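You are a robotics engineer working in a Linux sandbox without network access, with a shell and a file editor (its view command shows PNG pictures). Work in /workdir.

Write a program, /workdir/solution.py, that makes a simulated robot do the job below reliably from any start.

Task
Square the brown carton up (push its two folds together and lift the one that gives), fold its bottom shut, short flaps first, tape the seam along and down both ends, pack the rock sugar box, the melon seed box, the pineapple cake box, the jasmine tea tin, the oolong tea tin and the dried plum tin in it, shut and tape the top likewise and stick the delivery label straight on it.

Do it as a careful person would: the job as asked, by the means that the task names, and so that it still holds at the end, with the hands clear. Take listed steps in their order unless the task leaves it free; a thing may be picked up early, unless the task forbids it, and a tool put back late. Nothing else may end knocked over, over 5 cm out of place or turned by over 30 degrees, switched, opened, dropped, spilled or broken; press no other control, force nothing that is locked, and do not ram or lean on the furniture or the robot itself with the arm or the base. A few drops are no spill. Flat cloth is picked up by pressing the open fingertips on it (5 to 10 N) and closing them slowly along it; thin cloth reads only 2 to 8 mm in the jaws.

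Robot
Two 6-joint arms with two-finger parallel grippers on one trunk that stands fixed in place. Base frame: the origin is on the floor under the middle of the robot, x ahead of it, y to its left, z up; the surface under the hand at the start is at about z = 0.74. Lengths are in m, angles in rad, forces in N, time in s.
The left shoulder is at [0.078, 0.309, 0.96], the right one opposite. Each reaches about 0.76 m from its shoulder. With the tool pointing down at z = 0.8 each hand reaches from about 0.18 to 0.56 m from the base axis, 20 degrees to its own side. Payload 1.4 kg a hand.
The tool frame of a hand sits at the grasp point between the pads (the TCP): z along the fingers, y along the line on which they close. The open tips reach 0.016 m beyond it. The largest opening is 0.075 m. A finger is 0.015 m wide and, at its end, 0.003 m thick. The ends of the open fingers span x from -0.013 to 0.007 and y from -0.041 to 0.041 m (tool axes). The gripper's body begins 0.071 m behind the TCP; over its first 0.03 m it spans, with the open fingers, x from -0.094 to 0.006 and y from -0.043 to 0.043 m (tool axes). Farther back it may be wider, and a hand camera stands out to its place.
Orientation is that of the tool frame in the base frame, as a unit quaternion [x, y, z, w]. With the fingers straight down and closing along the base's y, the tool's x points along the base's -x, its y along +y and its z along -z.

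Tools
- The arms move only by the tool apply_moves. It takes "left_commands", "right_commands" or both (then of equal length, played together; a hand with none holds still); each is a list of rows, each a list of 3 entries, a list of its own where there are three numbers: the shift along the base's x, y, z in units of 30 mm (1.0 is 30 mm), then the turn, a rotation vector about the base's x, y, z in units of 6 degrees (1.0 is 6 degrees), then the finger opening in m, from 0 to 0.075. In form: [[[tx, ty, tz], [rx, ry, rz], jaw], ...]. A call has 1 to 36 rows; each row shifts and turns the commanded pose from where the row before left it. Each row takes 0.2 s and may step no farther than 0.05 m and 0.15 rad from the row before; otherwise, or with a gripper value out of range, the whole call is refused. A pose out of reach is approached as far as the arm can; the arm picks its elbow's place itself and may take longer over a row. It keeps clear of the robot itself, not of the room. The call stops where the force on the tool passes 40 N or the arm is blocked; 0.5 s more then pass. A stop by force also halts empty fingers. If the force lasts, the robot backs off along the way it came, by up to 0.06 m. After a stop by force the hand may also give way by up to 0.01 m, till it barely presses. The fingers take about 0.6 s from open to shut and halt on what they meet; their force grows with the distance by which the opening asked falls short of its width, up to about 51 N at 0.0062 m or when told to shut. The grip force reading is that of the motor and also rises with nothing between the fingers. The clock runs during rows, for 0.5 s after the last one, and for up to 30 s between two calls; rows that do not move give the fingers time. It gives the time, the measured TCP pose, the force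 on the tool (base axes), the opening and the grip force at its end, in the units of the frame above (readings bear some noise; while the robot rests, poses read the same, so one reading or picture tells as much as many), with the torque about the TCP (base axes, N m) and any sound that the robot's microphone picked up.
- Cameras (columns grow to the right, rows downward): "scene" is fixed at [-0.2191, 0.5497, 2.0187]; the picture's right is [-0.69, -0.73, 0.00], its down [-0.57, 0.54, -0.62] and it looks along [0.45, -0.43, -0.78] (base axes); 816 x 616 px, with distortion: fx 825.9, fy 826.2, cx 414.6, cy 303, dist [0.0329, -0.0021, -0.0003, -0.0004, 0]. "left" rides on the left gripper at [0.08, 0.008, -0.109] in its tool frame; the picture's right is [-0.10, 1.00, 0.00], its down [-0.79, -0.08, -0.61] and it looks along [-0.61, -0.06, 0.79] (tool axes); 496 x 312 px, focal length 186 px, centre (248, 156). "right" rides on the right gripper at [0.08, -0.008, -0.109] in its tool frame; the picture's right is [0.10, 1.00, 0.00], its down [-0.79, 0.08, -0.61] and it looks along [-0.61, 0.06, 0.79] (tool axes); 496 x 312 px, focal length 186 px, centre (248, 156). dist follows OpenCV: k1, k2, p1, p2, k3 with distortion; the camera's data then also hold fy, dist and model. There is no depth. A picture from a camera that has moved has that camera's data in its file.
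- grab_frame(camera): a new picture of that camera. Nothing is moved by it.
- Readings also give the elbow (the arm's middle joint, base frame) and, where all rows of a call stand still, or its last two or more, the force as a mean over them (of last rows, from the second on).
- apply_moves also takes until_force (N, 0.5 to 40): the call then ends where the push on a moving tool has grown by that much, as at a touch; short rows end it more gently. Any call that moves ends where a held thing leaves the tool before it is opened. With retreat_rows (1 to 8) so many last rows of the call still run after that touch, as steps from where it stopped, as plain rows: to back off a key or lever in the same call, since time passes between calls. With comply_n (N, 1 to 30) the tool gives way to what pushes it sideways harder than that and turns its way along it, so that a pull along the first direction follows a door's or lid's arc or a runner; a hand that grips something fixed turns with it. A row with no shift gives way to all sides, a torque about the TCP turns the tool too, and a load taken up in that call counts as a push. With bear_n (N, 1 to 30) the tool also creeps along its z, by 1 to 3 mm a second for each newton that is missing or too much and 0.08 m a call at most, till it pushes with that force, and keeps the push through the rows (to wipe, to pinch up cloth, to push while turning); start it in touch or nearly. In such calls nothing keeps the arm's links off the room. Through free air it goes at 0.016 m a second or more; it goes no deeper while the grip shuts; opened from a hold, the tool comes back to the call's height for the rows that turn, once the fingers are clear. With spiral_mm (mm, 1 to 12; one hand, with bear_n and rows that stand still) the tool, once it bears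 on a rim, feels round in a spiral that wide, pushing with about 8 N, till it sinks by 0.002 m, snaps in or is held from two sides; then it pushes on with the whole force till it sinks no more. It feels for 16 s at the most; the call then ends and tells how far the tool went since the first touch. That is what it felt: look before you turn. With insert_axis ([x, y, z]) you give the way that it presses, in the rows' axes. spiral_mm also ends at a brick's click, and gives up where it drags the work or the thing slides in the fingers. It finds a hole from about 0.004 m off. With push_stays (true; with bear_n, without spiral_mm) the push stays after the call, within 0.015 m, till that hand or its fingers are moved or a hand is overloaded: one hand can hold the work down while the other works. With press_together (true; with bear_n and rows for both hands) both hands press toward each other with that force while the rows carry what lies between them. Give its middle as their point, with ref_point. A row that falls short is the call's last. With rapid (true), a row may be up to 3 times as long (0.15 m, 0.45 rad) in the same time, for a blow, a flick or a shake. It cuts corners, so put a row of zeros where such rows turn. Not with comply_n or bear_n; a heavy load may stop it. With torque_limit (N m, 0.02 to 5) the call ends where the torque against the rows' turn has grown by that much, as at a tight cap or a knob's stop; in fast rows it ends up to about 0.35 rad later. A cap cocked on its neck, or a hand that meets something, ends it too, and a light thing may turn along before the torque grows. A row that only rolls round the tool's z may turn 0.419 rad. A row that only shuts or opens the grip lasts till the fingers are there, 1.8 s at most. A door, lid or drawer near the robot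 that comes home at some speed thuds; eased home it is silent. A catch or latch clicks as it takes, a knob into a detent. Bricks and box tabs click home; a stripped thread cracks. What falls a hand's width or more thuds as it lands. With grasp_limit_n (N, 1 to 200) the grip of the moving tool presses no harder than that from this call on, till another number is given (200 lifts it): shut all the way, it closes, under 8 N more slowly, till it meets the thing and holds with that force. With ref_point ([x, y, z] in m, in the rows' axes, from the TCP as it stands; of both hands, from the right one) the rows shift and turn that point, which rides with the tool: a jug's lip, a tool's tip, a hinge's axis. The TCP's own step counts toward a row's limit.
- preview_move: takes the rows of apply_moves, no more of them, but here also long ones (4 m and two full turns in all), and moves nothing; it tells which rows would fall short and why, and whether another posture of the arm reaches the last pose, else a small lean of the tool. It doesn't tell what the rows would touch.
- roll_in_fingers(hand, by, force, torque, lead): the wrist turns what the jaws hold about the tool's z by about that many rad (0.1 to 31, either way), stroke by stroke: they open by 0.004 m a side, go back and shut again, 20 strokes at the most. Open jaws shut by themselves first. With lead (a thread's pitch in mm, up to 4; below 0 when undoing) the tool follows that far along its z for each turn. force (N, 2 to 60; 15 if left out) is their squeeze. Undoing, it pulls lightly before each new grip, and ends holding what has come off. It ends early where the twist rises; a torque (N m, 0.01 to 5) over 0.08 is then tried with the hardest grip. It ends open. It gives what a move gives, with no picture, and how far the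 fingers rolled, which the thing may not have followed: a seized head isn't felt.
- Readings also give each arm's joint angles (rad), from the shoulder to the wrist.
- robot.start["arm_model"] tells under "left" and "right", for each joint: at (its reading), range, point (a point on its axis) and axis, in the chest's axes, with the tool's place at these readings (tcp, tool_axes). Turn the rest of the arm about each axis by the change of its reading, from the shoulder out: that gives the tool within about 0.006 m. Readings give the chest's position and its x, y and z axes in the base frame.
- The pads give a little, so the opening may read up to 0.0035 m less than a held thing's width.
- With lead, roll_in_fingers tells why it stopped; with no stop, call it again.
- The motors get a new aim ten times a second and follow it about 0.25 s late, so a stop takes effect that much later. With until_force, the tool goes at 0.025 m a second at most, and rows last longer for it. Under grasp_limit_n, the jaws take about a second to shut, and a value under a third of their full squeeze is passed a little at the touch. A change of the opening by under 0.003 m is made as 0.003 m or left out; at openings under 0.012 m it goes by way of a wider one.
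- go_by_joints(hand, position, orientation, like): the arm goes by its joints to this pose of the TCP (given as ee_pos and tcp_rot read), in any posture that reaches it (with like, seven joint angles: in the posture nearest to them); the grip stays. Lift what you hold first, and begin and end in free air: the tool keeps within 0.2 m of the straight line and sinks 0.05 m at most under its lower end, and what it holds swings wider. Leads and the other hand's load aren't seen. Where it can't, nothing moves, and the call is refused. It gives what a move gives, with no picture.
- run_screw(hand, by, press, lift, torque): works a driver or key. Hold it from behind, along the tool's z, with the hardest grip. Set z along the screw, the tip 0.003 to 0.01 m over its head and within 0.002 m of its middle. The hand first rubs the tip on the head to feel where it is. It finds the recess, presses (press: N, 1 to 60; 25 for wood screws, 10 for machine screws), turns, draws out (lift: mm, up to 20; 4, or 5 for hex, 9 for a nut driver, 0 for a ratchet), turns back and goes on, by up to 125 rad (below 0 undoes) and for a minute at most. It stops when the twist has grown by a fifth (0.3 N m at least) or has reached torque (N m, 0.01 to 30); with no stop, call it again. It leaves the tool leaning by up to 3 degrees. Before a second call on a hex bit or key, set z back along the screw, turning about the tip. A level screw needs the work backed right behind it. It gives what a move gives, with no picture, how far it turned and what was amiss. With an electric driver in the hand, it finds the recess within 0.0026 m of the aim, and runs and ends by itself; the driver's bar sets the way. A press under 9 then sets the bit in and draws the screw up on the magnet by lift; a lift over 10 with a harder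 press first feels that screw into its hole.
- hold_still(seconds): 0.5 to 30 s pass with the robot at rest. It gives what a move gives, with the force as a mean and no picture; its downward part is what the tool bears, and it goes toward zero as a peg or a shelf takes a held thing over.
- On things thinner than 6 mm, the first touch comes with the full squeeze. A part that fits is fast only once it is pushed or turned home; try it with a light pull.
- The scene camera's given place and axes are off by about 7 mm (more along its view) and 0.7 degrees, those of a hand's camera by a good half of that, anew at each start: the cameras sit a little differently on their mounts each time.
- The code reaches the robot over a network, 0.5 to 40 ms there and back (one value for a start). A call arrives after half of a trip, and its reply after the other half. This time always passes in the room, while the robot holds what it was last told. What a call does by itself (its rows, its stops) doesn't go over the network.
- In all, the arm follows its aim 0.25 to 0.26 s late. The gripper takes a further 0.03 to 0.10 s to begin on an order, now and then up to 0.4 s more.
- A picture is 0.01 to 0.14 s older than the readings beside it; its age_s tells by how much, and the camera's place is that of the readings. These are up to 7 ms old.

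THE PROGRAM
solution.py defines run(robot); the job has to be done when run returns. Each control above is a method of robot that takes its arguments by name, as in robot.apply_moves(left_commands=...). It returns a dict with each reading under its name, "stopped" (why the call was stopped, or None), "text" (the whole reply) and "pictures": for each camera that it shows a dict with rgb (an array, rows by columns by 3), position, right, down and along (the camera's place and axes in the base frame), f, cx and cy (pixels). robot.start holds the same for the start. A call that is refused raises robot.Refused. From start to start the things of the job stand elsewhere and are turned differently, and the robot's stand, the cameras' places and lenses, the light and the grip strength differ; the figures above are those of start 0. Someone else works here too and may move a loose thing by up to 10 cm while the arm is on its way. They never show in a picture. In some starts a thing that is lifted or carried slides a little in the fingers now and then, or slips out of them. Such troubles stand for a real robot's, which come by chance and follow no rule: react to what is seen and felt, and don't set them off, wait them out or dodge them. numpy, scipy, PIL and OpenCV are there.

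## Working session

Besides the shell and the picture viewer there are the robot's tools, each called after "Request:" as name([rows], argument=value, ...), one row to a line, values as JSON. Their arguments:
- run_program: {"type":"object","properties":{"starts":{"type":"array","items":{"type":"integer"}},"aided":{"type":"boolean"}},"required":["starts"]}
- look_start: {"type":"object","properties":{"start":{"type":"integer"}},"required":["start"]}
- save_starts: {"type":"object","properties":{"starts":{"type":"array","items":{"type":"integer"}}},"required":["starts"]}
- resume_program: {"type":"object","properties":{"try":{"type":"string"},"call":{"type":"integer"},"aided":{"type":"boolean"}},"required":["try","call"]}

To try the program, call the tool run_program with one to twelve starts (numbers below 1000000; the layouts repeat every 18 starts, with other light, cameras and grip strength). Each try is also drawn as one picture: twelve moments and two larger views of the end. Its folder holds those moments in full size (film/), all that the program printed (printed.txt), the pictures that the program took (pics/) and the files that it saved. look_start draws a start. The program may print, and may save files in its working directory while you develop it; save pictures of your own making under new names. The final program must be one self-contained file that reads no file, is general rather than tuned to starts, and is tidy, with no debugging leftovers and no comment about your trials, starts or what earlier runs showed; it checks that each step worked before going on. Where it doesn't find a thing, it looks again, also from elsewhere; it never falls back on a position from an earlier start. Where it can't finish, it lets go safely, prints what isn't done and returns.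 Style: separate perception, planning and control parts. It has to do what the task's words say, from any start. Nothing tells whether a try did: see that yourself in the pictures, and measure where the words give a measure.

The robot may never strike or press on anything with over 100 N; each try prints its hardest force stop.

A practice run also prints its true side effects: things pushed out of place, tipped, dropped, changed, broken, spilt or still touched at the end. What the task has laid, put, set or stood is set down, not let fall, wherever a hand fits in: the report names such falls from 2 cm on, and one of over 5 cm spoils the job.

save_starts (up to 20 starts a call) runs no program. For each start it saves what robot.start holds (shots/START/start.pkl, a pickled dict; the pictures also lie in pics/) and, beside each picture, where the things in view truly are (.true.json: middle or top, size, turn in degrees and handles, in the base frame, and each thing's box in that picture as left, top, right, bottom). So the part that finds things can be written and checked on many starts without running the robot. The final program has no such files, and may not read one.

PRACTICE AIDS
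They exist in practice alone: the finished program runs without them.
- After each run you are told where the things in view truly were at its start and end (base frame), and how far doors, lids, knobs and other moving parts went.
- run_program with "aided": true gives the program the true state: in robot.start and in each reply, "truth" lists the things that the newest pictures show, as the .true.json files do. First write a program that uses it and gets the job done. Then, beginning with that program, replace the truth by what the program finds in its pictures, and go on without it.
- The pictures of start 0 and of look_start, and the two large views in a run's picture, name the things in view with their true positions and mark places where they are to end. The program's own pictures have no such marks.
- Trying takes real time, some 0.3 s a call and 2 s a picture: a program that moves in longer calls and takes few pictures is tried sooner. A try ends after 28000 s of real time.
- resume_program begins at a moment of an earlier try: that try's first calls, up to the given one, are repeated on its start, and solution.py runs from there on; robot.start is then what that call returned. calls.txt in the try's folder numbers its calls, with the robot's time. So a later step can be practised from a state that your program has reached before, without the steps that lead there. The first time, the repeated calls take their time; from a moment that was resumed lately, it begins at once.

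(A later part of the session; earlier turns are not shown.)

```bash
cd /workdir; cat src/g_control.py; cat src/i_setup.py
```

```text
# ======================================================================================
# Control
# ======================================================================================

FULL_GRIP = 200     # this limit lifts the limit on the grip
LEAST_AIMS = JOINT_MIN + vec(0.01, 0.01, 0.3, 0.01, 0.01, 0.01)     # the elbow is never quite stretched


class Slipped(Trouble):
    """A held thing has left the fingers."""


class FellShort(Trouble):
    """An arm could not take a pose that it was told to."""


class Blocked(Trouble):
    """An arm has stayed too far behind its command."""


class Arms:
    """Moves the two arms through waypoints and keeps the newest readings."""

    def __init__(self, robot):
        self.robot = robot
        self.reply = robot.start
        self.arm = {hand: Arm(hand) for hand in SIDE}
        self.load = {hand: None for hand in SIDE}
        self.command = {hand: (*self.read_pose(hand), self.width(hand)) for hand in SIDE}
        self.grip_limit = dict.fromkeys(SIDE, FULL_GRIP)
        self.sounds = []

    # ---- readings

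    def read_pose(self, hand):
        return vec(*self.reply[hand + '_ee_pos']), Rotation.from_quat(self.reply[hand + '_tcp_rot']).as_matrix()

    def pose(self, hand):
        return self.arm[hand].pose(self.joints(hand))

    def tip(self, hand):
        p, R = self.pose(hand)
        return p + R @ TIP

    def joints(self, hand):
        return np.delete(vec(*self.reply[hand + '_joint angles']), 2)

    def width(self, hand):
        return self.reply[hand + '_width']

    def force(self, hand):
        """The force that the tool exerts, beyond carrying its load."""
        felt = vec(*self.reply.get(hand + '_mean force', self.reply[hand + '_ft_force']))
        return -felt - (self.load[hand].weight * Z if self.load[hand] else 0)

    def balls(self, hand):
        return self.arm[hand].balls(self.joints(hand), self.width(hand), self.load[hand])

    def here(self, hand, **changes):
        return replace(Waypoint(*self.pose(hand), self.command[hand][2]), **changes)

    def picture(self, camera):
        reply = self.robot.grab_frame(camera=camera)
        self.reply = {**self.reply, **reply}
        return reply['pictures'][camera]

    def heard(self, sound):
        """Whether this sound came since the last time of asking."""
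        found = any(sound in line for line in self.sounds)
        self.sounds = [line for line in self.sounds if sound not in line]
        return found

    # ---- rows

    def _call(self, method, **arguments):
        try:
            self.reply = getattr(self.robot, method)(**arguments)
        except self.robot.Refused as refusal:
            raise Trouble(f'move refused: {refusal}') from None
        self.sounds += [line for line in self.reply['text'].split('\n') if 'heard' in line]
        return self.reply

    def _play(self, paths):
        """Send commanded poses (p, R, jaw), one a row; the shorter path waits at its end."""
        length = max(map(len, paths.values()))
        paths = {hand: path + path[-1:] * (length - len(path)) for hand, path in paths.items()}
        for first in range(0, length, 36):
            commands = {}
            for hand, path in paths.items():
                part = [self.command[hand]] + path[first:first + 36]
                commands[hand + '_commands'] = [
                    [((b[0] - a[0]) / 0.03).tolist(), (np.degrees(to_rotvec(b[1] @ a[1].T)) / 6).tolist(),
                     float(np.clip(b[2], 0, OPEN))] for a, b in zip(part, part[1:])]
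            reply = self._call('apply_moves', **commands)
            for hand, path in paths.items():
                self.command[hand] = path[min(first + 36, length) - 1]
            if reply['stopped']:
                self.command = {hand: (*self.read_pose(hand), self.command[hand][2]) for hand in SIDE}
                why = reply['stopped'].split(';')[0]
                raise (Slipped if 'left the tool' in why else Blocked if 'was blocked' in why else Trouble)(why)
            if 'out of reach' in reply['text']:
                for hand in paths:
                    self._restart(hand)
                raise FellShort('a pose is out of reach')

    def _restart(self, hand):
        """Make the commanded pose the present one."""
        self.command[hand] = (*self.read_pose(hand), self.command[hand][2])
        with contextlib.suppress(Trouble):
            self._call('go_by_joints', hand=hand, position=self.reply[hand + '_ee_pos'],
                       orientation=self.reply[hand + '_tcp_rot'], like=self.reply[hand + '_joint angles'])

    def _command_for(self, hand, waypoint):
        q, room = self.arm[hand].aims(waypoint, self.load[hand])
        if room < -0.08:
            raise Trouble(f'a pose is out of reach of the {hand} arm')
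        return (*ideal_pose(hand, np.clip(q, LEAST_AIMS, JOINT_MAX - 0.01)), waypoint.jaw)

    @staticmethod
    def _rows_needed(a, b, speed):
        return max(norm(b[0] - a[0]) / min(0.2 * speed, 0.045),
                   norm(to_rotvec(b[1] @ a[1].T)) / min(0.8 * speed, 0.135))

    # ---- moves

    def follow(self, speed=0.1, rows=1, **chains):
        """Take one hand, or both in step, along straight lines through their waypoints."""
        last = dict(self.command)
        paths = {hand: [] for hand in chains}
        for i in range(max(map(len, chains.values()))):
            goals = {hand: self._command_for(hand, chain[min(i, len(chain) - 1)]) for hand, chain in chains.items()}
            count = max(rows, *(math.ceil(self._rows_needed(last[hand], goals[hand], speed)) for hand in chains))
            for hand, (p, R, jaw) in goals.items():
                p0, R0, jaw0 = last[hand]
                w = to_rotvec(R @ R0.T)
                paths[hand] += [(p0 + (p - p0) * t, from_rotvec(w * t) @ R0, jaw)
                                for t in np.arange(1, count + 1) / count]
                last[hand] = (p, R, jaw)
        self._play(paths)

    def go(self, hand, *waypoints, speed=0.1, rows=1):
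        self.follow(speed, rows, **{hand: waypoints})

    def by_joints(self, hand, postures, jaw, speed):
        """Move through joint postures, evenly in the joints between them."""
        path, last = [], self.command[hand]
        for a, b in zip(postures, postures[1:]):
            t = 0.0
            while t < 1:
                step = 1 - t
                while True:
                    command = self._command_for(hand, Waypoint(*self.arm[hand].pose(a + (b - a) * (t + step)), jaw))
                    if max(self._rows_needed(last, command, speed), np.abs(b - a).max() * step / 0.17) <= 1 or step < 1e-3:
                        break
                    step *= 0.8
                path.append(command)
                last, t = command, t + step + 1e-9
        self._play({hand: path})

    def settle(self, goals, level=False):
        """Take out what friction leaves of the hands' errors; hands that slide a thing keep their pressure on it."""
        for _ in range(3 + level):
            shifts = {hand: goal.p - self.pose(hand)[0] for hand, goal in goals.items()}
            spins = {hand: to_rotvec(goal.R @ self.pose(hand)[1].T) for hand, goal in goals.items()}
            if level:
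                spread = unit(goals[LEFT].p - goals[RIGHT].p) if len(goals) == 2 else NONE
                squeeze = sum(SIDE[hand] * shifts[hand] for hand in goals) @ spread / 2 * spread
                shifts = {hand: at_height(shifts[hand] - SIDE[hand] * squeeze, 0) for hand in goals}
                spins = {hand: spins[hand] * Z * (len(goals) == 1) for hand in goals}
            shift, spin = (max(map(norm, errors.values())) for errors in (shifts, spins))
            if shift < 0.002 + 0.001 * level and spin < 0.02 or shift > 0.03 or spin > 0.13:
                return
            commands = {hand: [(p + 0.8 * shifts[hand], from_rotvec(0.8 * spins[hand]) @ R, jaw)]
                        for hand, (p, R, jaw) in self.command.items() if hand in goals}
            for hand, ((p, R, _),) in commands.items():
                q = ideal_joints(hand, p, R)[0]
                if (q < LEAST_AIMS).any() or (q > JOINT_MAX).any():
                    return
            self._play(commands)

    def limit_grip(self, hand, force=FULL_GRIP):
        if force != self.grip_limit[hand]:
            self._call('apply_moves', grasp_limit_n=force, **{hand + '_commands': [[[0, 0, 0], [0, 0, 0], self.command[hand][2]]]})
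            self.grip_limit[hand] = force

    def grip(self, hand, jaw):
        """Open or shut the fingers where they are; returns the opening reached."""
        self._play({hand: [(*self.command[hand][:2], jaw)] * 3})
        return self.width(hand)

    def relax(self, *hands):
        """Stop pushing, without moving."""
        self.follow(0.15, 2, **{hand: [self.here(hand)] for hand in hands})

    def wait(self, seconds):
        self._call('hold_still', seconds=seconds)


class Eyes:
    """Takes pictures, balances their colours and marks where the robot stands in them."""

    def __init__(self, arms):
        self.arms = arms
        self.calibration = Calibration()
        self.gains = {camera: [] for camera in (LEFT, RIGHT, SCENE)}

    def adopt(self, calibration):
        self.calibration, self.arms.arm = calibration, calibration.arm

    def shoot(self, camera):
        arms = self.arms
        shot = Shot(camera, View.of(arms.picture(camera)), None if camera == SCENE else arms.joints(camera))
        view = self.calibration.view(shot)
        for hand in SIDE:
            if hand == camera:
                view.hide_own_hand(*arms.pose(hand), arms.width(hand))
            else:
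                view.hide_balls(arms.balls(hand))
        for part in (HEAD, MAST, TRUNK):
            view.hide(part.corners(), 4)
        gains = table_gains(view)
        if gains is not None and len(self.gains[camera]) < 9:
            self.gains[camera].append(gains)
        if self.gains[camera]:
            view.rgb *= np.median(self.gains[camera], axis=0)
        return shot

    def look(self, camera):
        return self.calibration.view(self.shoot(camera))


# ======================================================================================
# The job: setting the carton up, shutting and taping it
# ======================================================================================

TAPING_PLACE = vec(0.44, -0.14, TABLE)
FOLDED = {LEFT: 72, RIGHT: 45, FAR: 33, NEAR: 33}   # a flap that rests at this angle is folded well enough


class Setting(Carrying):
    """The steps that are done to the carton. Each goes on from what is seen, so that it can be tried again."""

    tape_begun = False      # whether the seam that is worked on may have some tape on it
    gun_taken = None        # how the gun lay, while it is in the hand
    gun_fell = False

    def make_room(self, work, stance, enough, planner=None, least=0.0):
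        """Slide the carton to where some work is comfortable, and on from there if it ends too far off.

        The stance is the best place and yaw for the work, and the leeway in the yaw.
        """
        self.clear_space()
        for share in (1, 0.6, 0.3):
            route = (planner or self.planner)().way_to_work(self.carton, stations_near(self.carton, *stance), work,
                                                            least * (share == 1), share * enough, self.planner())
            if not route:
                return
            with contextlib.suppress(NoRoom):       # the carton may have missed a stop on its way
                for goal in route:
                    self.manoeuvre(shifting(self.carton, moved_to(self.carton, goal)), 'move the carton')
                    self.inspect()

    def square_up(self):
        if self.carton.lying and self.carton.shear < 68:
            self.make_room(lambda c: [(squaring(c), c)], (MIDDLE - 0.02 * Y, -96, 20), 0.4)
            self.manoeuvre(squaring(self.carton), 'square the carton up')
            if self.inspect(*self.shapes).shear < 68:
                raise Trouble('the carton is not square yet')

    def roll(self):
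        self.make_room(lambda c: [(rolling(c), c)], (MIDDLE, -88, 20), 0.35)
        before = self.carton
        self.manoeuvre(rolling(before), 'roll the carton')
        if self.inspect(before).lying == before.lying:
            raise Trouble('the carton has not rolled')

    def stand_up(self):
        if self.carton.lying:
            self.square_up()
            self.roll()

    def turn_over(self):
        while self.carton.lying or not self.carton.taped:
            self.roll()

    def fold_short_flaps(self):
        """Goods under the right flap keep it from being bent in as far as the left one."""
        farthest = {RIGHT: 92 if self.packed else 135, LEFT: 135}
        due = [side for side in farthest if self.carton.flaps[side] < FOLDED[side]]
        for i, side in enumerate(due):
            self.make_room(lambda c: [(folding_short(c, later, farthest[later]), c) for later in due[i:]],
                           (MIDDLE + 0.03 * Y, -88, 25), 0.2 if i else 0.35)
            self.manoeuvre(folding_short(self.carton, side, farthest[side]), f'fold the {side} flap')
            if self.inspect().flaps[side] < FOLDED[side]:
                raise Trouble(f'the {side} flap has sprung back')

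    def fold_long_flaps(self):
        """They are folded where the carton can still be moved once there is no upright flap to hold it by."""
        def work(carton):
            folded = carton.with_flaps(near=46, far=46)
            return [*((folding_long(carton, later), carton) for later in due[i:]), (shoving(folded, folded), folded)]

        due = [side for side in (FAR, NEAR) if self.carton.flaps[side] < FOLDED[side]]
        for i, side in enumerate(due):
            self.make_room(work, (TAPING_PLACE, -55, 32), 0.2 if i else 0.35)
            self.manoeuvre(folding_long(self.carton, side), f'fold the {side} flap')
            if self.inspect().flaps[side] < FOLDED[side]:
                raise Trouble(f'the {side} flap has sprung back')

    def slide_gun(self, goal, slack):
        """Slide the gun until it is near enough to a goal."""
        for _ in range(7):
            gun = self.things['gun']
            if norm(gun.place - goal.place) + 0.0014 * abs(wrap(gun.yaw - goal.yaw)) < slack:
                return
            self.park()
            self.perform(gun_toward(self.planner('gun'), gun, goal), 'gun')
            self.park(RIGHT)
            self.find('gun', RIGHT)
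        raise Trouble('the tape gun does not go where it should')

    def put_gun_home(self):
        if self.find('gun', RIGHT).flipped:
            raise Trouble('the tape gun lies upside down')
        self.slide_gun(self.gun_home, 0.03)

    def take_gun(self):
        self.slide_gun(gun_staging(self.planner('gun'), self.find('gun', RIGHT)), 0.012)
        self.manoeuvre(taking_gun(self.things['gun']), 'take the tape gun', 'gun')
        grasp, self.arms.load[RIGHT] = self.arms.here(RIGHT), TAPING_GRIP.load()
        self.gun_taken = self.things.pop('gun')
        self.perform([move(RIGHT, grasp.shifted(0.01 * Z), grasp.shifted(0.06 * Z), rows=4, width=HANDLE_WIDTH)])

    def put_gun_down(self):
        """Lay the gun back as it lay."""
        down = TAPING_GRIP.waypoint(*self.gun_taken.pose())
        self.park(LEFT)
        self.perform([reach(RIGHT, down.shifted(0.06 * Z)), move(RIGHT, down.shifted(0.012 * Z), rows=4, exact=True),
                      move(RIGHT, down.shifted(0.002 * Z), rows=4, width=HANDLE_WIDTH)])
        self.arms.load[RIGHT], self.things['gun'], self.gun_taken = None, self.gun_taken, None
        self.perform([move(RIGHT, down, rows=4), release(RIGHT, replace(down, jaw=0.05)),
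                      move(RIGHT, down.shifted(0.085 * Z, jaw=0.05))])

    def free_hands(self):
        """The gun is laid down first. If it has slipped out of the fingers, it is looked for later."""
        if self.gun_taken and self.arms.width(RIGHT) > HANDLE_WIDTH[0] / 2:
            self.draw_back(RIGHT)
            self.back_off(LEFT)
            self.put_gun_down()
        elif self.gun_taken:
            self.things['gun'], self.gun_taken, self.gun_fell = self.gun_taken, None, True
        super().free_hands()

    def is_taped(self):
        """Whether tape shows all along the seam and down both ends."""
        for spots, facing in self.carton.tape_spots():
            covered = np.zeros(len(spots), bool)
            for view in self.views_of(spots, facing):
                covered |= tape_shown(view, self.carton, spots, facing)
                if covered.all():
                    break
            if covered.mean() < 0.8:
                return False
        return True

    def lay_tape(self):
        """With the gun in hand, run it over the seam. Where tape lies already, none is heard to come off the roll."""
        sound = None if self.tape_begun else 'rip'
        self.tape_begun, self.arms.sounds = True, []
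        self.manoeuvre(taping(self.carton, sound), 'tape the seam', floor=-0.3)

    def taping_planner(self):
        planner = self.planner('carton', 'gun')
        planner.loads = {LEFT: None, RIGHT: TAPING_GRIP.load()}
        return planner

    def tape(self):
        if self.gun_fell:
            self.put_gun_home()
            self.gun_fell = False
        if not (self.carton.is_shut() and self.is_taped()):
            self.fold_long_flaps()
            self.make_room(lambda c: [(taping(c), c)], (TAPING_PLACE, -46, 18), 0.45, self.taping_planner)
            self.take_gun()
            self.lay_tape()
            self.put_gun_down()
            if not self.inspect(self.carton.with_flaps(near=55, far=55)).is_shut() or not self.is_taped():
                raise Trouble('the seam is not taped')
        self.tape_begun = False
```

```bash
cd /workdir; cat src/h_work2.py src/j_pack.py; cat src/f3_tape.py
```

```text
# ======================================================================================
# The job: carrying goods
# ======================================================================================

GOOD_GRIP = 12      # newtons


class Carrying(Workplace):
    def loose_goods(self):
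        return [self.things[good.name] for good in GOODS if good.name in self.things]

    def free_spots(self, good, near, gap):
        spots = np.array([[x, y, TABLE] for x in np.arange(0.26, 0.65, 0.015) for y in np.arange(-0.15, 0.3, 0.015)])
        room = np.min([block.distance(spots + 0.02 * Z) for block in blocks_of(self.others(good.name)) + self.fixtures], axis=0)
        return sorted(spots[(room > gap) & (self.table.room_at(spots) > 0.038)], key=lambda spot: norm(spot - near))

    def take(self, carry):
        arms, hand, good = self.arms, carry.hand, carry.good
        above, grasp = carry.taking
        width = (width_across(good, grasp) - 0.006, width_across(good, grasp) + 0.004)
        self.perform([move(hand, grasp.shifted(0.02 * Z), exact=True), move(hand, grasp, speed=0.05, exact=True, slack=0.008)])
        arms.limit_grip(hand, GOOD_GRIP)
        if not width[0] < arms.grip(hand, 0) < width[1]:
            raise Trouble(f'the {good.name} is not between the fingers, which are {arms.width(hand):.3f} m apart')
        arms.load[hand] = held(good, grasp)
        self.perform([move(hand, replace(grasp, jaw=0).shifted(0.012 * Z), replace(above, jaw=0), rows=3, width=width)])
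        return width

    def carry(self, carry):
        """Take a good and set it down; if its way is blocked, put it back."""
        arms, hand, name = self.arms, carry.hand, carry.good.name
        width = self.take(carry)
        del self.things[name]
        try:
            self.perform([reach(hand, carry.setting[0]),
                          *(move(hand, w, exact=True, width=width, slack=0.012) for w in carry.setting[:-1]),
                          move(hand, carry.setting[-1], speed=0.04, width=width, slack=0.018)])
        except Trouble:
            self.things[name] = carry.good
            if width[0] < arms.width(hand) < width[1]:
                self.draw_back(hand)
                self.travel(hand, replace(carry.taking[0], jaw=0), name)
                arms.go(hand, *(replace(w, jaw=0) for w in carry.taking), speed=0.05)
            raise
        arms.load[hand] = None
        if carry.packs:
            self.packed.append(carry.result)
        else:
            self.things[name] = carry.result
        arms.grip(hand, carry.leaving[0].jaw)
        arms.go(hand, *carry.leaving[1:], speed=0.06)
        arms.limit_grip(hand)
        if carry.packs and not self.is_there(carry.result):
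            self.things[name] = self.packed.pop()
            raise Trouble(f'the {name} is not to be seen in the carton')

    def make_carry(self, plan):
        """Make the carry that plan() gives, if any. A good that is not where it was planned for is planned for anew."""
        for _ in range(4):
            self.park()
            self.refresh()
            carry = plan()
            if carry is None:
                return False
            self.travel(carry.hand, carry.taking[0])
            seen = self.find(carry.good.name, carry.hand, from_here=True)
            seen = replace(seen, yaw=carry.good.yaw + (0 if seen.is_round else wrap(seen.yaw - carry.good.yaw, 180)))
            if norm(seen.place - carry.good.place) < 0.012 and abs(seen.yaw - carry.good.yaw) < 12:
                if norm(self.arms.pose(carry.hand)[0] - carry.taking[0].p) > 0.03:
                    self.park(OTHER[carry.hand])
                    self.travel(carry.hand, carry.taking[0])
                self.carry(replace(carry, good=seen, taking=[riding(w, carry.good, seen) for w in carry.taking]))
                return True
        raise Trouble('the goods do not stay where they are seen')

    def next_clearing(self):
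        for good in sorted(self.loose_goods(), key=lambda good: off_the_work(good.place)):
            if off_the_work(good.place) < 0:
                spaces = {hand: self.space(hand, good.name) for hand in SIDE}
                carry = clearing(spaces, good, self.free_spots(good, vec(0.4, 0.2, TABLE), 0.043))
                if carry:
                    return carry
        return None

    def clear_space(self):
        """Set the goods aside that stand where the carton is to be worked on."""
        for _ in range(2 * len(self.loose_goods())):
            if not self.attempt(self.make_carry, self.next_clearing):
                return


# ======================================================================================
# The job: packing
# ======================================================================================

class Packing(Setting):
    def place_for_packing(self):
        def work(carton):
            return [(entering(carton, slot, FLOOR + 0.04 * (slot.below is not None)), carton) for slot in SLOTS]

        self.make_room(work, (vec(0.41, -0.19, TABLE), -12, 24), 0.3)

    def next_carry(self):
        """The next good's way into its slot or, if none has one, to a spot from where it has."""
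        slot = SLOTS[len(self.packed)]
        level = FLOOR if slot.below is None else FLOOR + self.packed[slot.below].size[2]
        planner = PackingPlanner(self.space, self.carton, slot, level)
        goods = self.loose_goods()
        for kinds in slot.kinds:
            fitting = [good for good in goods if good.is_round in kinds and good.size[2] < slot.room]
            carry = max(map(planner.direct, fitting), key=lambda pair: pair[1], default=[None])[0] or next(
                filter(None, (planner.by_way_of(good, self.free_spots(good, vec(0.38, 0, TABLE), 0.06)) for good in fitting)), None)
            if carry:
                return carry
        raise Trouble('no way to pack the ' + ' or the '.join(good.name for good in goods))

    def pack(self):
        self.attempt(self.place_for_packing)
        for _ in range(4 * len(GOODS)):
            if len(self.packed) < len(GOODS):
                self.attempt(self.make_carry, self.next_carry)
        if len(self.packed) < len(GOODS):
            raise Trouble('the goods are not all packed')
        self.attempt(self.inspect)


# ======================================================================================
# Planning: the tape gun
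# ======================================================================================

GUN_WEIGHT, GUN_BALANCE = 4.3, vec(0.03, 0.005, 0)
GUN_BALLS = np.array([[*(GUN_ROLL + 0.026 * heading(a)), 0.03] for a in range(0, 360, 60)]
                     + [[u, -0.0185, 0, 0.016] for u in (-0.14, -0.115, -0.09)]
                     + [[0.105, -0.02, 0, 0.029], [0.128, -0.037, 0, 0.026]])
ROLLER_RADIUS, HANDLE_WIDTH = 0.011, (0.015, 0.026)


@dataclass
class GunGrip:
    """How the right hand holds the gun: the pose of the tool in the gun's frame."""
    p: np.ndarray
    R: np.ndarray

    def load(self):
        return Load(GUN_WEIGHT, (GUN_BALANCE - self.p) @ self.R,
                    np.column_stack([(GUN_BALLS[:, :3] - self.p) @ self.R, GUN_BALLS[:, 3]]))

    def waypoint(self, p, R, **details):
        """The hand's waypoint for a pose of the gun."""
        return Waypoint(p + R @ self.p, R @ self.R, **details)

    def roller(self, p, R):
        """Where the roller is at a pose of the tool."""
        return p + R @ self.R.T @ (GUN_ROLLER - self.p)

    def rolling(self, roller, onward, rise, force=NONE):
        """Waypoint for the roller's place, the level way that it goes and the handle's angle above that way."""
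        head, side = -cos(rise) * onward - sin(rise) * Z, np.cross(Z, onward)
        R = np.column_stack([head, np.cross(side, head), side])
        return self.waypoint(roller - R @ GUN_ROLLER, R, force=force, point=roller)


# For taping, the hand's camera has to be on the side of the gun's head.
TAPING_GRIP = GunGrip(vec(-0.046, -0.0185, -0.008), aim(180, 100))


def taking_gun(gun):
    """Ways to grip the gun for taping; the jaws may turn it a little as they shut."""
    for spin in (0, 6, 12):
        grasp = TAPING_GRIP.waypoint(*gun.pose(), jaw=0.06)
        after = replace(gun, yaw=gun.yaw + spin, place=at_height(grasp.p + turn(Z, spin) @ (gun.place - grasp.p), TABLE))
        grasp = riding(grasp, gun, after)
        yield [reach(RIGHT, grasp.shifted(0.085 * Z)), move(RIGHT, grasp.shifted(0.012 * Z), exact=True),
               move(RIGHT, grasp, speed=0.03, exact=True),
               move(RIGHT, replace(grasp, jaw=0), rows=5, width=HANDLE_WIDTH, after=after)]


def nudging_gun(gun, goal):
    """Ways to slide the gun over the table by its handle. To get farther out, the hand leans over."""
    way = between(gun, goal)
    holds = ((60, -0.058), (46, -0.055), (75, -0.085), (60, -0.125), (90, -0.125), (105, -0.135), (125, -0.135))
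    for lean, (pitch, hold), flip in itertools.product((0, 15, -15, 30, -30), holds, (0, 180)):
        R = turn(Z, gun.yaw) @ turn(X, -lean) @ aim(0, pitch, flip)
        grasp = Waypoint(gun.handle(hold) + abs(lean) / 7000 * Z, R, 0.05)
        end = riding(grasp, gun, goal)
        yield [reach(RIGHT, grasp.shifted(0.08 * Z)), move(RIGHT, grasp, exact=True),
               move(RIGHT, replace(grasp, jaw=0), rows=4, width=(HANDLE_WIDTH[0], HANDLE_WIDTH[1] + abs(lean) / 2000)),
               move(RIGHT, *(replace(riding(grasp, gun, g), jaw=0, force=Z) for g in way), speed=0.05, rows=2, exact=True,
                    after=goal),
               release(RIGHT, end), move(RIGHT, end.shifted(0.08 * Z))]


def drawing_gun(gun, goal):
    """Ways to draw the gun over the table, without turning it, by a fingertip that bears on the middle of its roll."""
    for pitch, swing in itertools.product((62, GRIPPING_PITCH), (0, 25, -25)):
        def at(g, bear=0.0, up=0.0, drag=0.0):
            point = g.solids()[0].middle + (GUN_LEVEL + up) * Z
            return replace(pressing(point, turn(Z, swing) @ outward(RIGHT, point, pitch), 0),
                           force=drag * unit(goal.place - gun.place) - bear * Z)

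        yield [reach(RIGHT, at(gun, up=0.07)), move(RIGHT, at(gun, up=0.01), exact=True), move(RIGHT, at(gun, 9), rows=3),
               move(RIGHT, *(at(g, 9, drag=5.5) for g in between(gun, goal)), speed=0.05, rows=2, after=goal),
               move(RIGHT, at(goal, 4), at(goal), at(goal, up=0.07), rows=3)]


def sliding_gun(planner, ways, gun, goal, enough=0.1):
    """The legs of one of the ways from gun to goal, if there is room for it; else None."""
    def room(*places):
        return min(planner.room_for(*blocks_of(places)), *(planner.table.room_at(g.place)[0] - 0.055 for g in places))

    if room(*between(gun, goal)[1:]) < min(enough * 0.02, room(gun)):
        return None
    return planner.choose(ways(gun, goal), gun, enough, max(enough, 0.4))[0]


def gun_toward(planner, gun, goal):
    """The legs that slide the gun to a goal or, from an awkward place, a part of the way."""
    def by_handle(start):
        stops = [replace(start, place=start.place + share * (goal.place - start.place) + aside * Y,
                         yaw=start.yaw + share * wrap(goal.yaw - start.yaw))
                 for share in (0.7, 0.4) for aside in (0, 0.05, 0.1)]
        return next(filter(None, (sliding_gun(planner, nudging_gun, start, stop) for stop in [moved_to(start, goal), *stops])), None)

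    def by_roll():
        stops = [replace(gun, place=vec(x, y, TABLE)) for x in np.arange(0.32, 0.6, 0.04) for y in np.arange(-0.56, -0.3, 0.04)]
        for stop in sorted(stops, key=lambda stop: norm(stop.place - gun.place) + norm(stop.place - goal.place - 0.1 * Y)):
            legs = norm(stop.place - gun.place) > 0.03 and sliding_gun(planner, drawing_gun, gun, stop)
            if legs and by_handle(stop):
                return legs
        raise NoRoom('no way to move the tape gun')

    return by_handle(gun) or by_roll()


def gun_staging(planner, gun):
    """The nearest place of the gun in which it can be gripped for taping."""
    places = [replace(gun, place=gun.place + vec(x, y, 0), yaw=gun.yaw + spin) for spin in range(0, 91, 10)
              for x in np.arange(-0.12, 0.07, 0.03) for y in np.arange(-0.06, 0.1, 0.03)]
    places.sort(key=lambda place: norm(place.place - gun.place) + 0.002 * (place.yaw - gun.yaw))
    for enough in (0.4, 0.15):
        for place in places:
            if planner.choose(taking_gun(place), place, enough)[0] and (
                    place is places[0] or sliding_gun(planner, nudging_gun, gun, place, enough)):
                return gun if place is places[0] else place
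    raise Trouble('no way to take the tape gun')


ROLLER_END = HALF_LENGTH + BOARD / 2 + ROLLER_RADIUS     # where the roller is when it bears on an end wall


def on_seam(carton, onward=0.0, across=0.0, up=0.0):
    """A point given from the middle of the shut flaps; onward is the way of taping, from right to left."""
    return carton.top() + 0.0008 * Z - onward * carton.along + across * carton.across + up * Z


def roller_at(carton, onward, up, rise, forward=0.0, down=0.0):
    """Waypoint that has the gun's roller in line with the seam, and pushes with it."""
    return TAPING_GRIP.rolling(on_seam(carton, onward, 0, up), -carton.along, rise, -forward * carton.along - down * Z)


def on_flaps(carton, up, push, jaw=0.05, against=0.0):
    """Waypoint that has a left finger over each long flap, and pushes down and against the way of taping."""
    pitch = GRIPPING_PITCH - np.interp(up, [0.02, 0.09], [0, 18])
    return fingertip(on_seam(carton, 0.05, 0, up), aim(carton.yaw, pitch), against * carton.along - push * Z, jaw)


def shutting(carton):
    """The legs that press both long flaps shut; the fingers stay wide apart while the gap between the flaps is."""
    closing = [(0.005, 0), (0.005, 6)] if carton.is_shut() else [(0.04, 1, OPEN), (0.025, 6, OPEN), (0.015, 9, 0.06)]
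    return [reach(LEFT, on_flaps(carton, 0.09, 0, OPEN)), move(LEFT, on_flaps(carton, 0.068, 0, OPEN), rows=3, exact=True),
            move(LEFT, *(on_flaps(carton, *stage) for stage in closing), on_flaps(carton, 0.005, 12), rows=4, slack=0.018,
                 after=carton.with_flaps(**SHUT))]


def taping(carton, sound=None):
    """Ways to lay the tape up the right end, along the top and down the left end, and to cut it.

    The left hand holds the flaps shut and steadies the carton. The soft arm can't keep the roller bearing round an
    edge, so the roller is lifted over each; it feels the height of the top before it goes down the left end.
    """
    def along_top(places, rise, forward=1, down=7):
        return [roller_at(carton, onward, ROLLER_RADIUS, rise, forward, down) for onward in places]

    def at_end(beyond, up, rise, back=0.0):
        return roller_at(carton, ROLLER_END + beyond, up, rise, -back)

    beginning = [
        reach(RIGHT, roller_at(carton, -ROLLER_END - 0.035, 0.03, 100)),
        move(RIGHT, roller_at(carton, -ROLLER_END - 0.02, -0.05, 100), exact=True),
        *shutting(carton),
        both(*({LEFT: on_flaps(carton, 0.005, 12, against=max(0, push - 2.5)),
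                RIGHT: roller_at(carton, -ROLLER_END, up, 100, push)} for up, push in (
            (-0.05, 0), (-0.05, 6), (-0.05, 6), (-0.032, 6), (-0.014, 6), (-0.002, 5), (0.008, 1))), rows=4, sound=sound),
        move(RIGHT, roller_at(carton, -ROLLER_END, 0.026, 95), roller_at(carton, -0.1, 0.023, 90),
             *along_top([-0.1], 85, 0), *along_top((-0.075, -0.05), 80), rows=4, sound=sound),
        move(LEFT, on_flaps(carton, 0.007, 0), on_flaps(carton, 0.05, 0).shifted(-0.03 * carton.along), rows=3)]
    for swing, low in itertools.product((48, 36, 60), (30, 38)):
        def aside(push, up=0.0):
            return pressing(on_seam(carton, 0.02, 0.064, up), aim(carton.yaw - min(swing, 48), 42), push)

        def brace(push, up=0.0, against=0.0):
            spot = pressing(on_seam(carton, 0.03, 0.049, up), aim(carton.yaw - swing, GRIPPING_PITCH - 200 * up), push)
            return replace(spot, force=spot.force - against * carton.along)

        stages = [{LEFT: brace(12, 0, 0.4 * push), RIGHT: at_end(0, up, low, push)}
                  for up, push in ((-0.015, 2.5), (-0.016, 5.8), (-0.029, 5.8), (-0.044, 5.8), (-0.058, 5.8))]
        yield [
            *beginning, move(LEFT, aside(0, 0.04), aside(0), aside(7), rows=4),
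            move(RIGHT, *along_top((-0.025, 0, 0.025, 0.05), 75), *along_top([0.07], 62), *along_top([0.082], 45, 0, 6),
                 rows=4, sound=sound, feels=True),
            move(RIGHT, *along_top([0.101], 45, 0.5, 5.5), at_end(-0.016, 0.018, 43), at_end(0.026, 0.022, low),
                 at_end(0.024, -0.016, low), rows=4),
            move(LEFT, aside(0), aside(0, 0.015), brace(0, 0.015), brace(0), brace(12), rows=3),
            both(*stages[:2], rows=4, slack=0.025), both(*stages[2:], rows=4, slack=0.025, sound=sound),
            move(RIGHT, *(at_end(0, -0.058, rise, 4) for rise in (44, 50, 55, 60)), rows=4),
            both({LEFT: brace(12), RIGHT: at_end(0.025, -0.052, 52)}, rows=4),
            move(LEFT, brace(0), brace(0, 0.04).shifted(0.025 * carton.across), rows=3)]
```

```bash
cd /workdir; ls runs/122_start85 | head -40; dev/lg.sh 122 85 82; cat dev/lg.sh; cat dev/o.sh; cat dev/pic.py
```

```text
0.pkl
1.pkl
2.pkl
3.pkl
cal.pkl
calls.txt
film
film.png
log.txt
pics
printed.txt
solution.py
trouble.pkl
views.pkl
== 85
[0:67] [1:128] [2:154]  at leg 8 of 13 [ 345 -118 866] y-83 t90 sh79 [ 1. -43. 61.] 0.0 stopped in row 24 (right hand): the force on the tool passed its limit at 41 N (the readings are from after the stop). (rec 167) [3:230]  at leg 0 of 17 [ 383 -188 866] y-45 t90 sh90 [-107. -255. -231.] 0.0 stopped in row 5 (right hand): the held thing left the tool. (rec 319)  at leg 0 of 3 [ 383 -190 866] y-45 t90 sh90 [13. -2. 24.] 0.0 stopped in row 3 (right hand): the held thing left the tool. (rec 393) the gun is not to be seen. (rec 437) (rec 477) TROUBLE in 4 the gun is not to be seen | find:2767 < put_gun_home:3073 < tape:3129 call 517 
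== 82
[0:64] [1:107] [2:154] [3:194]  at leg 0 of 3 [ 375 -193 866] y-43 t90 sh90 [ 35. -26. 176.] 0.0 stopped in row 34 (right hand): the held thing left the tool. (rec 284) the gun is not to be seen. (rec 317) (rec 337) (rec 357) TROUBLE in 4 the gun is not to be seen | find:2767 < put_gun_home:3073 < tape:3129 call 377 
#!/bin/bash
# lg.sh RUN starts... : troubles in the logs
r=$1; shift
for s in "$@"; do echo "== $s"; grep -E "^[0-9]+ |Trying|at leg|TROUBLE|quite|short:|recover at" /workdir/runs/${r}_start$s/log.txt | sed -E 's/ B( -?[0-9]+){4} T( -?[0-9]+){4}//; s/^([0-9]+) [a-z_]+ call ([0-9]+).*/[\1:\2]/; s/Trying again: //; s/   recover at call ([0-9]+).*/(rec \1)/; s/  +/ /g' | cut -c1-230 | awk '!(/^\[/||/^\(/){ if(seen[substr($0,1,60)]++>0) next } {printf "%s ", $0} END{print ""}' | cut -c1-1500; done
#!/bin/bash
# o.sh : run python from stdin with the dry harness
cd /workdir/dev; export OMP_NUM_THREADS=1
{ echo "from dry import *"; cat; } | python3 -
"""pic.py RUN call... : the pictures grabbed at these calls"""
import sys,glob,cv2,numpy as np,os
r='/workdir/runs/'+sys.argv[1]
calls=[int(l.split()[0]) for l in open(r+'/calls.txt') if 'grab_frame' in l]
fs=sorted(glob.glob(r+'/pics/*.png'),key=lambda f:int(os.path.basename(f).split('_')[0])); fs=[f for f in fs if not os.path.basename(f).startswith('000')]
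print(len(calls),len(fs)); ims=[]
for c in sys.argv[2:]:
    f=fs[np.argmin(np.abs(np.array(calls)-int(c)))]; im=cv2.imread(f)
    im=cv2.resize(im[100:500,90:726],(496,312),interpolation=cv2.INTER_AREA) if 'scene' in f else im[::-1,::-1].copy()
    cv2.putText(im,c+' '+os.path.basename(f),(3,14),0,0.45,(0,255,255)); ims.append(im)
ims+=[ims[0]*0]*(-len(ims)%3)
cv2.imwrite('/workdir/v/a.png',np.vstack([np.hstack(ims[i:i+3]) for i in range(0,len(ims),3)]))
```

```bash
cd /workdir; sed -n 195,288p src/c_things.py; cat src/d_wfind.py | sed -n 1,215p
```

```text
            for sign, fold in ((1, angle), (-1, 90 * self.taped)):
                out = sign * cos(fold) * end + sin(fold) * inward
                solids.append(Solid(cuboid(2 * half - BOARD, FLAP, BOARD), middle + sign * hinge * end + FLAP / 2 * out,
                                    np.column_stack([way, out, np.cross(way, out)]), 'brown'))
        return solids


@dataclass
class FlatCarton:
    """The carton as it comes, with its two outer folds along yaw from its middle."""
    place: np.ndarray
    yaw: float
    size = (0.37, 2 * (LONG_HINGE + FLAP), 0.01)
    lying, shear = True, 0.0

    def flattened(self):
        return self

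    def fold(self, side):
        return self.place - SIDE[side] * self.size[0] / 2 * heading(self.yaw)

    def hull(self):
        return standing_block(self.place, self.size, self.yaw)

    def opened(self, shear):
        """The carton opened up about its left fold."""
        place = self.fold(LEFT) + (HALF_LENGTH + HALF_WIDTH * cos(shear)) * heading(self.yaw)
        return Carton(place, self.yaw, lying=True, shear=shear)

    def solids(self):
        return [Solid(cuboid(*self.size), self.place + self.size[2] / 2 * Z, turn(Z, self.yaw), 'brown')]


LABEL_SIZE = (0.114, 0.076, 0.0004)
LABEL_LEVEL = TABLE + 0.075


def label_on(carton, half):
    """The label as it is to lie on one half of the shut carton."""
    return Good('label', 'white', LABEL_SIZE, False, carton.top() + half * 0.031 * carton.across, carton.yaw)


@dataclass
class Feeder:
    """The label feeder; place is under the label's middle, and yaw points away from its free end."""
    place: np.ndarray
    yaw: float
    loaded: bool = True

    def label(self):
        return Good('label', 'white', LABEL_SIZE, False, at_height(self.place, LABEL_LEVEL), self.yaw)

    def ways_up(self):
        return [self]

    def free_end(self):
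        return at_height(self.place, LABEL_LEVEL) - LABEL_SIZE[0] / 2 * heading(self.yaw)

    def solids(self):
        R = turn(Z, self.yaw)
        body = Solid(cuboid(0.108, 0.119, 0.074), self.place + R @ vec(0.03, 0, 0.037), R, 'dark')
        return [body] + self.label().solids() * self.loaded


GUN_LEVEL = 0.029                           # half its thickness
GUN_ROLL, GUN_ROLLER = vec(0.0375, 0.0085, 0), vec(0.1425, -0.0515, 0)
GUN_HANDLE = vec(-0.087, -0.0185, 0)


@dataclass
class Gun:
    """The tape gun, lying on its side with its head toward yaw; flipped, it has its roll under its plate."""
    place: np.ndarray
    yaw: float
    flipped: bool = False

    def pose(self):
        return self.place + GUN_LEVEL * Z, turn(Z, self.yaw) @ turn(X, 180 * self.flipped)

    def handle(self, along):
        p, R = self.pose()
        return p + R @ vec(along, GUN_HANDLE[1], 0)

    def ways_up(self):
        return [replace(self, flipped=flipped) for flipped in (False, True)]

    def solids(self):
        p, R = self.pose()
        parts = [(cylinder(0.108, 0.05), GUN_ROLL, 'brown'), (cylinder(0.076, 0.002), GUN_ROLL + 0.025 * Z, 'red'),
                 (cuboid(0.128, 0.022, 0.031), GUN_HANDLE, 'red'), (cylinder(0.022, 0.052), GUN_ROLLER, 'dark'),
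                 (cuboid(0.06, 0.04, 0.058), vec(0.11, -0.03, 0), None)]
        return [Solid(shape, p + R @ middle, R, colour) for shape, middle, colour in parts]


# ======================================================================================
# Perception: finding things
# ======================================================================================

SCENE = 'scene'
SURE = 0.45         # share of an outline that has to lie on edges of the pictures


def placed(thing, values):
    return replace(thing, place=vec(values[0], values[1], thing.place[2]), yaw=values[2])


def hiding(things):
    return [replace(solid, colour=None) for solid in solids_of(things)]


def fit_thing(make, guess, spread, views, others):
    """The thing, made from values that begin with its place, whose outline fits best; and the fit.

    Each view is allowed a small error of its own, in height and in its line of sight.
    """
    cover, thing, size = hiding(others), make(guess), len(guess)

    def scene(values):
        solids = make(values).solids() + cover
        return [(replace(view, position=view.position + error[0] * Z, centre=view.centre + error[1:]), solids)
                for view, error in zip(views, values[size:].reshape(-1, 3))]

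    views = [view for view in views if any(view.shows(solid.block().corners()).any() for solid in thing.solids())]
    reach = max([view.focal[0] * 2 * spread[0] / norm(thing.place - view.position) for view in views] + [7])
    fit = fit_outlines(scene, [*guess] + [0, 0, 0] * len(views), [*spread] + [0.0025, 0.6, 0.6] * len(views),
                       (int(min(reach, 24)), 5, 3) if views else ())
    return make(fit.values), fit


def refine(thing, views, others=(), shift=0.012, spin=8.0):
    """The thing in the place nearby where its outline fits best, and the fit."""
    return fit_thing(functools.partial(placed, thing), [*thing.place[:2], thing.yaw], [shift, shift, spin], views, others)


def colour_spots(thing):
    """By colour: points spread over the solids of a thing and points on the table around it, about its place."""
    solids, spots = [s for s in placed(thing, NONE).solids() if s.colour and s.block().half[:2].max() > 0.02], {}
    for solid in solids:
        half = solid.shape.corners.max(axis=0) * (0.75 if solid.block().is_round else 0.92)
        steps = [np.linspace(-h, h, min(6, max(2, round(h / 0.012)))) if h > 0.006 else [h] for h in half]
        steps[2] = steps[2][-1:] if solid.axes[2, 2] > 0.9 else steps[2]
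        spots.setdefault(solid.colour, []).extend(solid.middle + solid.axes @ p for p in itertools.product(*steps))
    corners = np.vstack([solid.block().corners() for solid in solids])
    around = [at_height(corners[(corners @ heading(a)).argmax()] + 0.025 * heading(a), TABLE) for a in range(15, 360, 30)]
    return {colour: (np.array(points[::1 + len(points) // 40]), np.array(around)) for colour, points in spots.items()}


def likely_places(thing, views, low, high, yaws, step):
    """The places (x, y, yaw) where the pictures show all the colours of a thing and not around it, best first."""
    grid = np.array(list(itertools.product(np.arange(low[0], high[0], step), np.arange(low[1], high[1], step), [0])))

    def mean_at(view, shown, spots):
        points = (grid[:, None] + spots).reshape(-1, 3)
        column, row = np.clip(view.project(points) + 1.5, 0, vec(*shown.shape[::-1]) - 1).astype(int).T
        return shown[row, column].reshape(len(grid), -1).mean(axis=1)

    by_colour = []
    for colour, (spots, around) in colour_spots(thing).items():
        by_colour.append(np.zeros((len(yaws), len(grid))))
        for view in views:
            own = likeness(view.rgb, colour)
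            inside, outside = np.pad((own - 0.3) * (view.hidden == 0), 1), np.pad(own * (view.hidden == 0), 1)
            for i, R in enumerate(turn(Z, yaw) for yaw in yaws):
                by_colour[-1][i] += mean_at(view, inside, spots @ R.T) - 0.7 * mean_at(view, outside, around @ R.T)
    scores = np.mean(by_colour, axis=0) + np.min(by_colour, axis=0)
    while scores.max() > 0.05:
        i, k = np.unravel_index(scores.argmax(), scores.shape)
        yield vec(grid[k, 0], grid[k, 1], yaws[i])
        scores[:, np.linalg.norm(grid - grid[k], axis=1) < 0.045] = 0


def search(thing, views, low, high, yaws, others=(), step=0.012):
    """Look for a thing anywhere between two corners; None if it isn't seen."""
    thing = replace(thing, place=TABLE * Z)
    spins = (-45, 0, 45, 90) if isinstance(thing, Good) and not thing.is_round else (0,)
    found = []
    for values in itertools.islice(likely_places(thing, views, low, high, yaws, step), 3):
        found += [refine(placed(thing, values + spin * Z), views, others, 0.012, 12) for spin in spins]
    found = [(candidate, fit) for candidate, fit in found if fit.share > SURE and not any(
        block.distance(candidate.place + 0.015 * Z) < 0.005 for block in blocks_of(others))]
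    return max(found, key=lambda pair: pair[1].found * pair[1].share)[0] if found else None


def is_sure(fit):
    return fit.share > SURE and fit.found > 14 and fit.spread[:2].max() < 0.002


def find_again(thing, views, others, shift=0.01, spin=5.0):
    """The thing near its last place or, if it has been moved, a little way off; None if it isn't seen well."""
    turns = (0, 90) if isinstance(thing, Good) and not thing.is_round else (0,)     # a box is nearly square
    found, fit = max((refine(replace(thing, yaw=thing.yaw + by), views, others, shift, spin) for by in turns),
                     key=lambda pair: pair[1].share)
    if fit.share < 0.65:
        yaws = thing.yaw + (np.zeros(1) if isinstance(thing, Good) else np.arange(-48, 49, 8))
        moved = search(thing, views, thing.place - 0.15, thing.place + 0.15, yaws, others)
        if moved is not None:
            found, fit = max((found, fit), refine(moved, views, others, 0.01, 5), key=lambda pair: pair[1].share)
    return found if is_sure(fit) else None


def find_fallen(thing, views, others):
    """The thing anywhere on the table, whichever way up; None if it isn't seen."""
    yaws = np.zeros(1) if isinstance(thing, Good) else np.arange(-180, 180, 12)
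    found = filter(None, (search(lying, views, (0.15, -0.85), (0.9, 0.5), yaws, others, 0.015) for lying in thing.ways_up()))
    found, fit = max((refine(candidate, views, others, 0.01, 5) for candidate in found), default=(None, None),
                     key=lambda pair: pair[1].found * pair[1].share ** 2)
    return found if found and is_sure(fit) else None


def refine_carton(carton, views, others):
    """Like refine, but the carton's shear and the angles of its folded flaps are fitted as well."""
    if isinstance(carton, FlatCarton):
        return refine(carton, views, others)

    def make(values):
        return replace(placed(carton, values), shear=values[3], flaps=dict(zip(carton.flaps, np.minimum(values[4:8], 96))))

    rigid = carton.taped or max(carton.flaps.values()) > 30
    return fit_thing(make, [*carton.place[:2], carton.yaw, carton.shear, *carton.flaps.values()],
                     [0.012, 0.012, 5, 1 if rigid else 7] + [
                         0.1 if carton.is_shut() else 8 if 5 < angle < 88 else 2 for angle in carton.flaps.values()],
                     views, others)


def find_carton(guesses, views, others):
    """The carton in the likeliest of several shapes, near their places or a little way off; None if it isn't seen."""
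    def worth(pair):
        """In doubt, a flap counts as less folded."""
        return pair[1].found * pair[1].share * (1 - 0.0006 * sum(getattr(pair[0], 'flaps', UNFOLDED).values()))

    found, fit = max((refine_carton(guess, views, others) for guess in guesses), key=worth)
    if fit.share < SURE + 0.05:
        moved = [refine_carton(placed(guess, values), views, others) for guess in guesses
                 for values in itertools.islice(likely_places(guess, views, guess.place - 0.16, guess.place + 0.16,
                                                              guess.yaw + np.arange(-48, 49, 8), 0.016), 1)]
        found, fit = max([(found, fit)] + moved, key=worth)
    found, fit = refine_carton(found.flattened() if found.shear < 8 else found, views, others)
    if isinstance(found, Carton):       # so slight a lean can't be told from none
        found = found.with_flaps(**{side: 0.0 for side, angle in found.flaps.items() if abs(angle) < 6})
    return found if fit.share > SURE and fit.spread[:2].max() < 0.002 else None


def find_label(carton, views):
    """The label on the carton's top; None if it isn't seen there."""
    label, fit = max((refine(label_on(carton, half), views, [carton], 0.015, 6) for half in (-1, 1)),
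                     key=lambda pair: pair[1].found * pair[1].share)
    return label if fit.share > SURE and fit.found > 14 else None


def in_sight(eye, spots, facing, things):
    """Which of the spots, on a face that looks one way, can be seen from a point."""
    distance = np.linalg.norm(spots - eye, axis=1)
    rays = (spots - eye) / distance[:, None]
    return np.all([rays @ facing < -0.25] + [s.reach_of_rays(eye, rays) > distance - 0.012 for s in solids_of(things)], axis=0)


def colours_at(view, spots):
    return view.sample(view.project(spots)[None])[0]


def colour_share(view, spots, colour, things):
    """How many of the spots that a view shows from above have a colour; None if it shows too few."""
    shown = view.shows(spots) & in_sight(view.position, spots, Z, things)
    return likeness(colours_at(view, spots[shown]), colour).mean() if shown.mean() > 0.3 else None


def tape_shown(view, carton, spots, facing):
    """Which of the spots on the carton a view shows with tape on them, which is deeper in colour than the board."""
    lanes = [spots + off * carton.across for off in (-0.05, -0.008, 0.008, 0.05)]
    depth = [chroma(colours_at(view, lane)).sum(axis=1) for lane in lanes]
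    shown = np.all([view.shows(lane) for lane in lanes], axis=0) & in_sight(view.position, spots, facing, [carton])
    return shown & (np.minimum(depth[1], depth[2]) - (depth[0] + depth[3]) / 2 > 0.22)


def confirmed(things, views):
    """Those of the named things whose outlines the views bear out."""
    def is_seen(name):
        solids = things[name].solids() + hiding(thing for other, thing in things.items() if other != name)
        outlines = [Outline(view, solids, 3) for view in views]
        return sum(o.share() * len(o.pixels) for o in outlines) > SURE * sum(len(o.pixels) for o in outlines)

    return {name: thing for name, thing in things.items() if is_seen(name)}


def find_on_table(views, known):
    """Add to the known things, by name, those that the views show."""
    wanted = [('carton', FlatCarton(NONE, 0), (0.2, -0.55), (0.7, 0.15), np.arange(-150, -29, 6), 0.02),
              ('gun', Gun(NONE, 0), (0.25, -0.85), (0.75, -0.25), np.arange(-180, 180, 12), 0.016),
              ('feeder', Feeder(NONE, 0), (0.4, -0.45), (0.9, 0.3), np.arange(-60, 61, 12), 0.014)]
    wanted += [(good.name, good, (0.15, -0.3), (0.9, 0.55), [0], 0.01) for good in GOODS]
    known = dict(known)
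    for name, thing, low, high, yaws, step in wanted:
        thing = known.get(name) or search(thing, views, low, high, yaws, list(known.values()), step)
        if thing is not None:
            known[name] = thing
    return known


class TableMap:
    """Where the table is, and what stands on it apart from the known things."""
    LOW, CELL, SHAPE = vec(0.1, -0.95), 0.01, (85, 155)

    def __init__(self, views, things):
        cells = np.indices(self.SHAPE).reshape(2, -1).T
        spots = np.column_stack([self.LOW + self.CELL * cells, np.full(len(cells), TABLE)])
        solids = solids_of(things)
        votes, seen = np.zeros(len(spots)), np.zeros(len(spots))
        for view in views:
            rays = spots - view.position
```

```bash
cd /workdir; tail -15 runs/122_start85/log.txt | cut -c1-600; tail -8 runs/122_start82/log.txt | cut -c1-600; python3 dev/pic.py 122_start85 330 335 405 410 415 420
```

```text
   3 [ 383 -188  866] y-45 t90 sh90 B 92 86 43 45 T 0 -0 -6 0 r e[-1 -2  1] F[-1  1  0]
   3 [ 383 -188  866] y-45 t90 sh90 B 92 86 43 45 T 0 -0 -6 0 r e[ 1 -3  1] F[0 2 0]
   4 [ 382 -189  866] y-45 t90 sh90 B 92 90 90 90 T 0 -0 -6 0 l e[-2  3 -5] F[  0   0 -12]
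   9 [ 382 -189  866] y-45 t90 sh90 B 92 90 90 90 T 0 -0 -6 0 r e[ 0 -2 -3] F[-1  2 -4]
   at leg 0 of 3 [ 383 -190  866] y-45 t90 sh90 B 92 90 90 90 T 0 -0 -6 0 [13. -2. 24.] 0.0
Trying again: stopped in row 3 (right hand): the held thing left the tool.
   recover at call 393 [ 383 -190  866] y-45 t90 sh90 B 92 90 90 90 T 0 -0 -6 0
   saw [ 381 -193  866] y-45 sh90 90 90 90 90 | true [ 383 -190  866] y-45 t90 sh90 B 92 90 90 90 T 0 -0 -5 0
Trying again: the gun is not to be seen.
   recover at call 437 [ 383 -190  866] y-45 t90 sh90 B 92 90 90 90 T 0 -0 -5 0
   saw [ 379 -192  866] y-45 sh89 90 90 90 90 | true [ 383 -190  866] y-45 t90 sh90 B 92 90 90 90 T 0 -0 -5 0
Trying again: the gun is not to be seen.
   recover at call 477 [ 383 -190  866] y-45 t90 sh90 B 92 90 90 90 T 0 -0 -5 0
   saw [ 379 -192  866] y-45 sh90 90 90 90 90 | true [ 383 -190  866] y-45 t90 sh90 B 92 90 90 90 T 0 -0 -5 0
TROUBLE in 4 the gun is not to be seen | find:2767 < put_gun_home:3073 < tape:3129 call 517
   saw [ 373 -193  866] y-43 sh90 90 90 90 90 | true [ 375 -193  866] y-43 t90 sh90 B 96 90 90 90 T 0 -0 1 1
Trying again: the gun is not to be seen.
   recover at call 337 [ 375 -193  866] y-43 t90 sh90 B 96 90 90 90 T 0 -0 1 1
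   saw [ 373 -193  866] y-43 sh90 90 90 90 90 | true [ 375 -193  866] y-43 t90 sh90 B 96 90 90 90 T 0 -0 1 1
Trying again: the gun is not to be seen.
   recover at call 357 [ 375 -193  866] y-43 t90 sh90 B 96 90 90 90 T 0 -0 1 1
   saw [ 373 -192  866] y-43 sh90 90 90 90 90 | true [ 375 -193  866] y-43 t90 sh90 B 96 90 90 90 T 0 -0 1 1
TROUBLE in 4 the gun is not to be seen | find:2767 < put_gun_home:3073 < tape:3129 call 377
133 133
```

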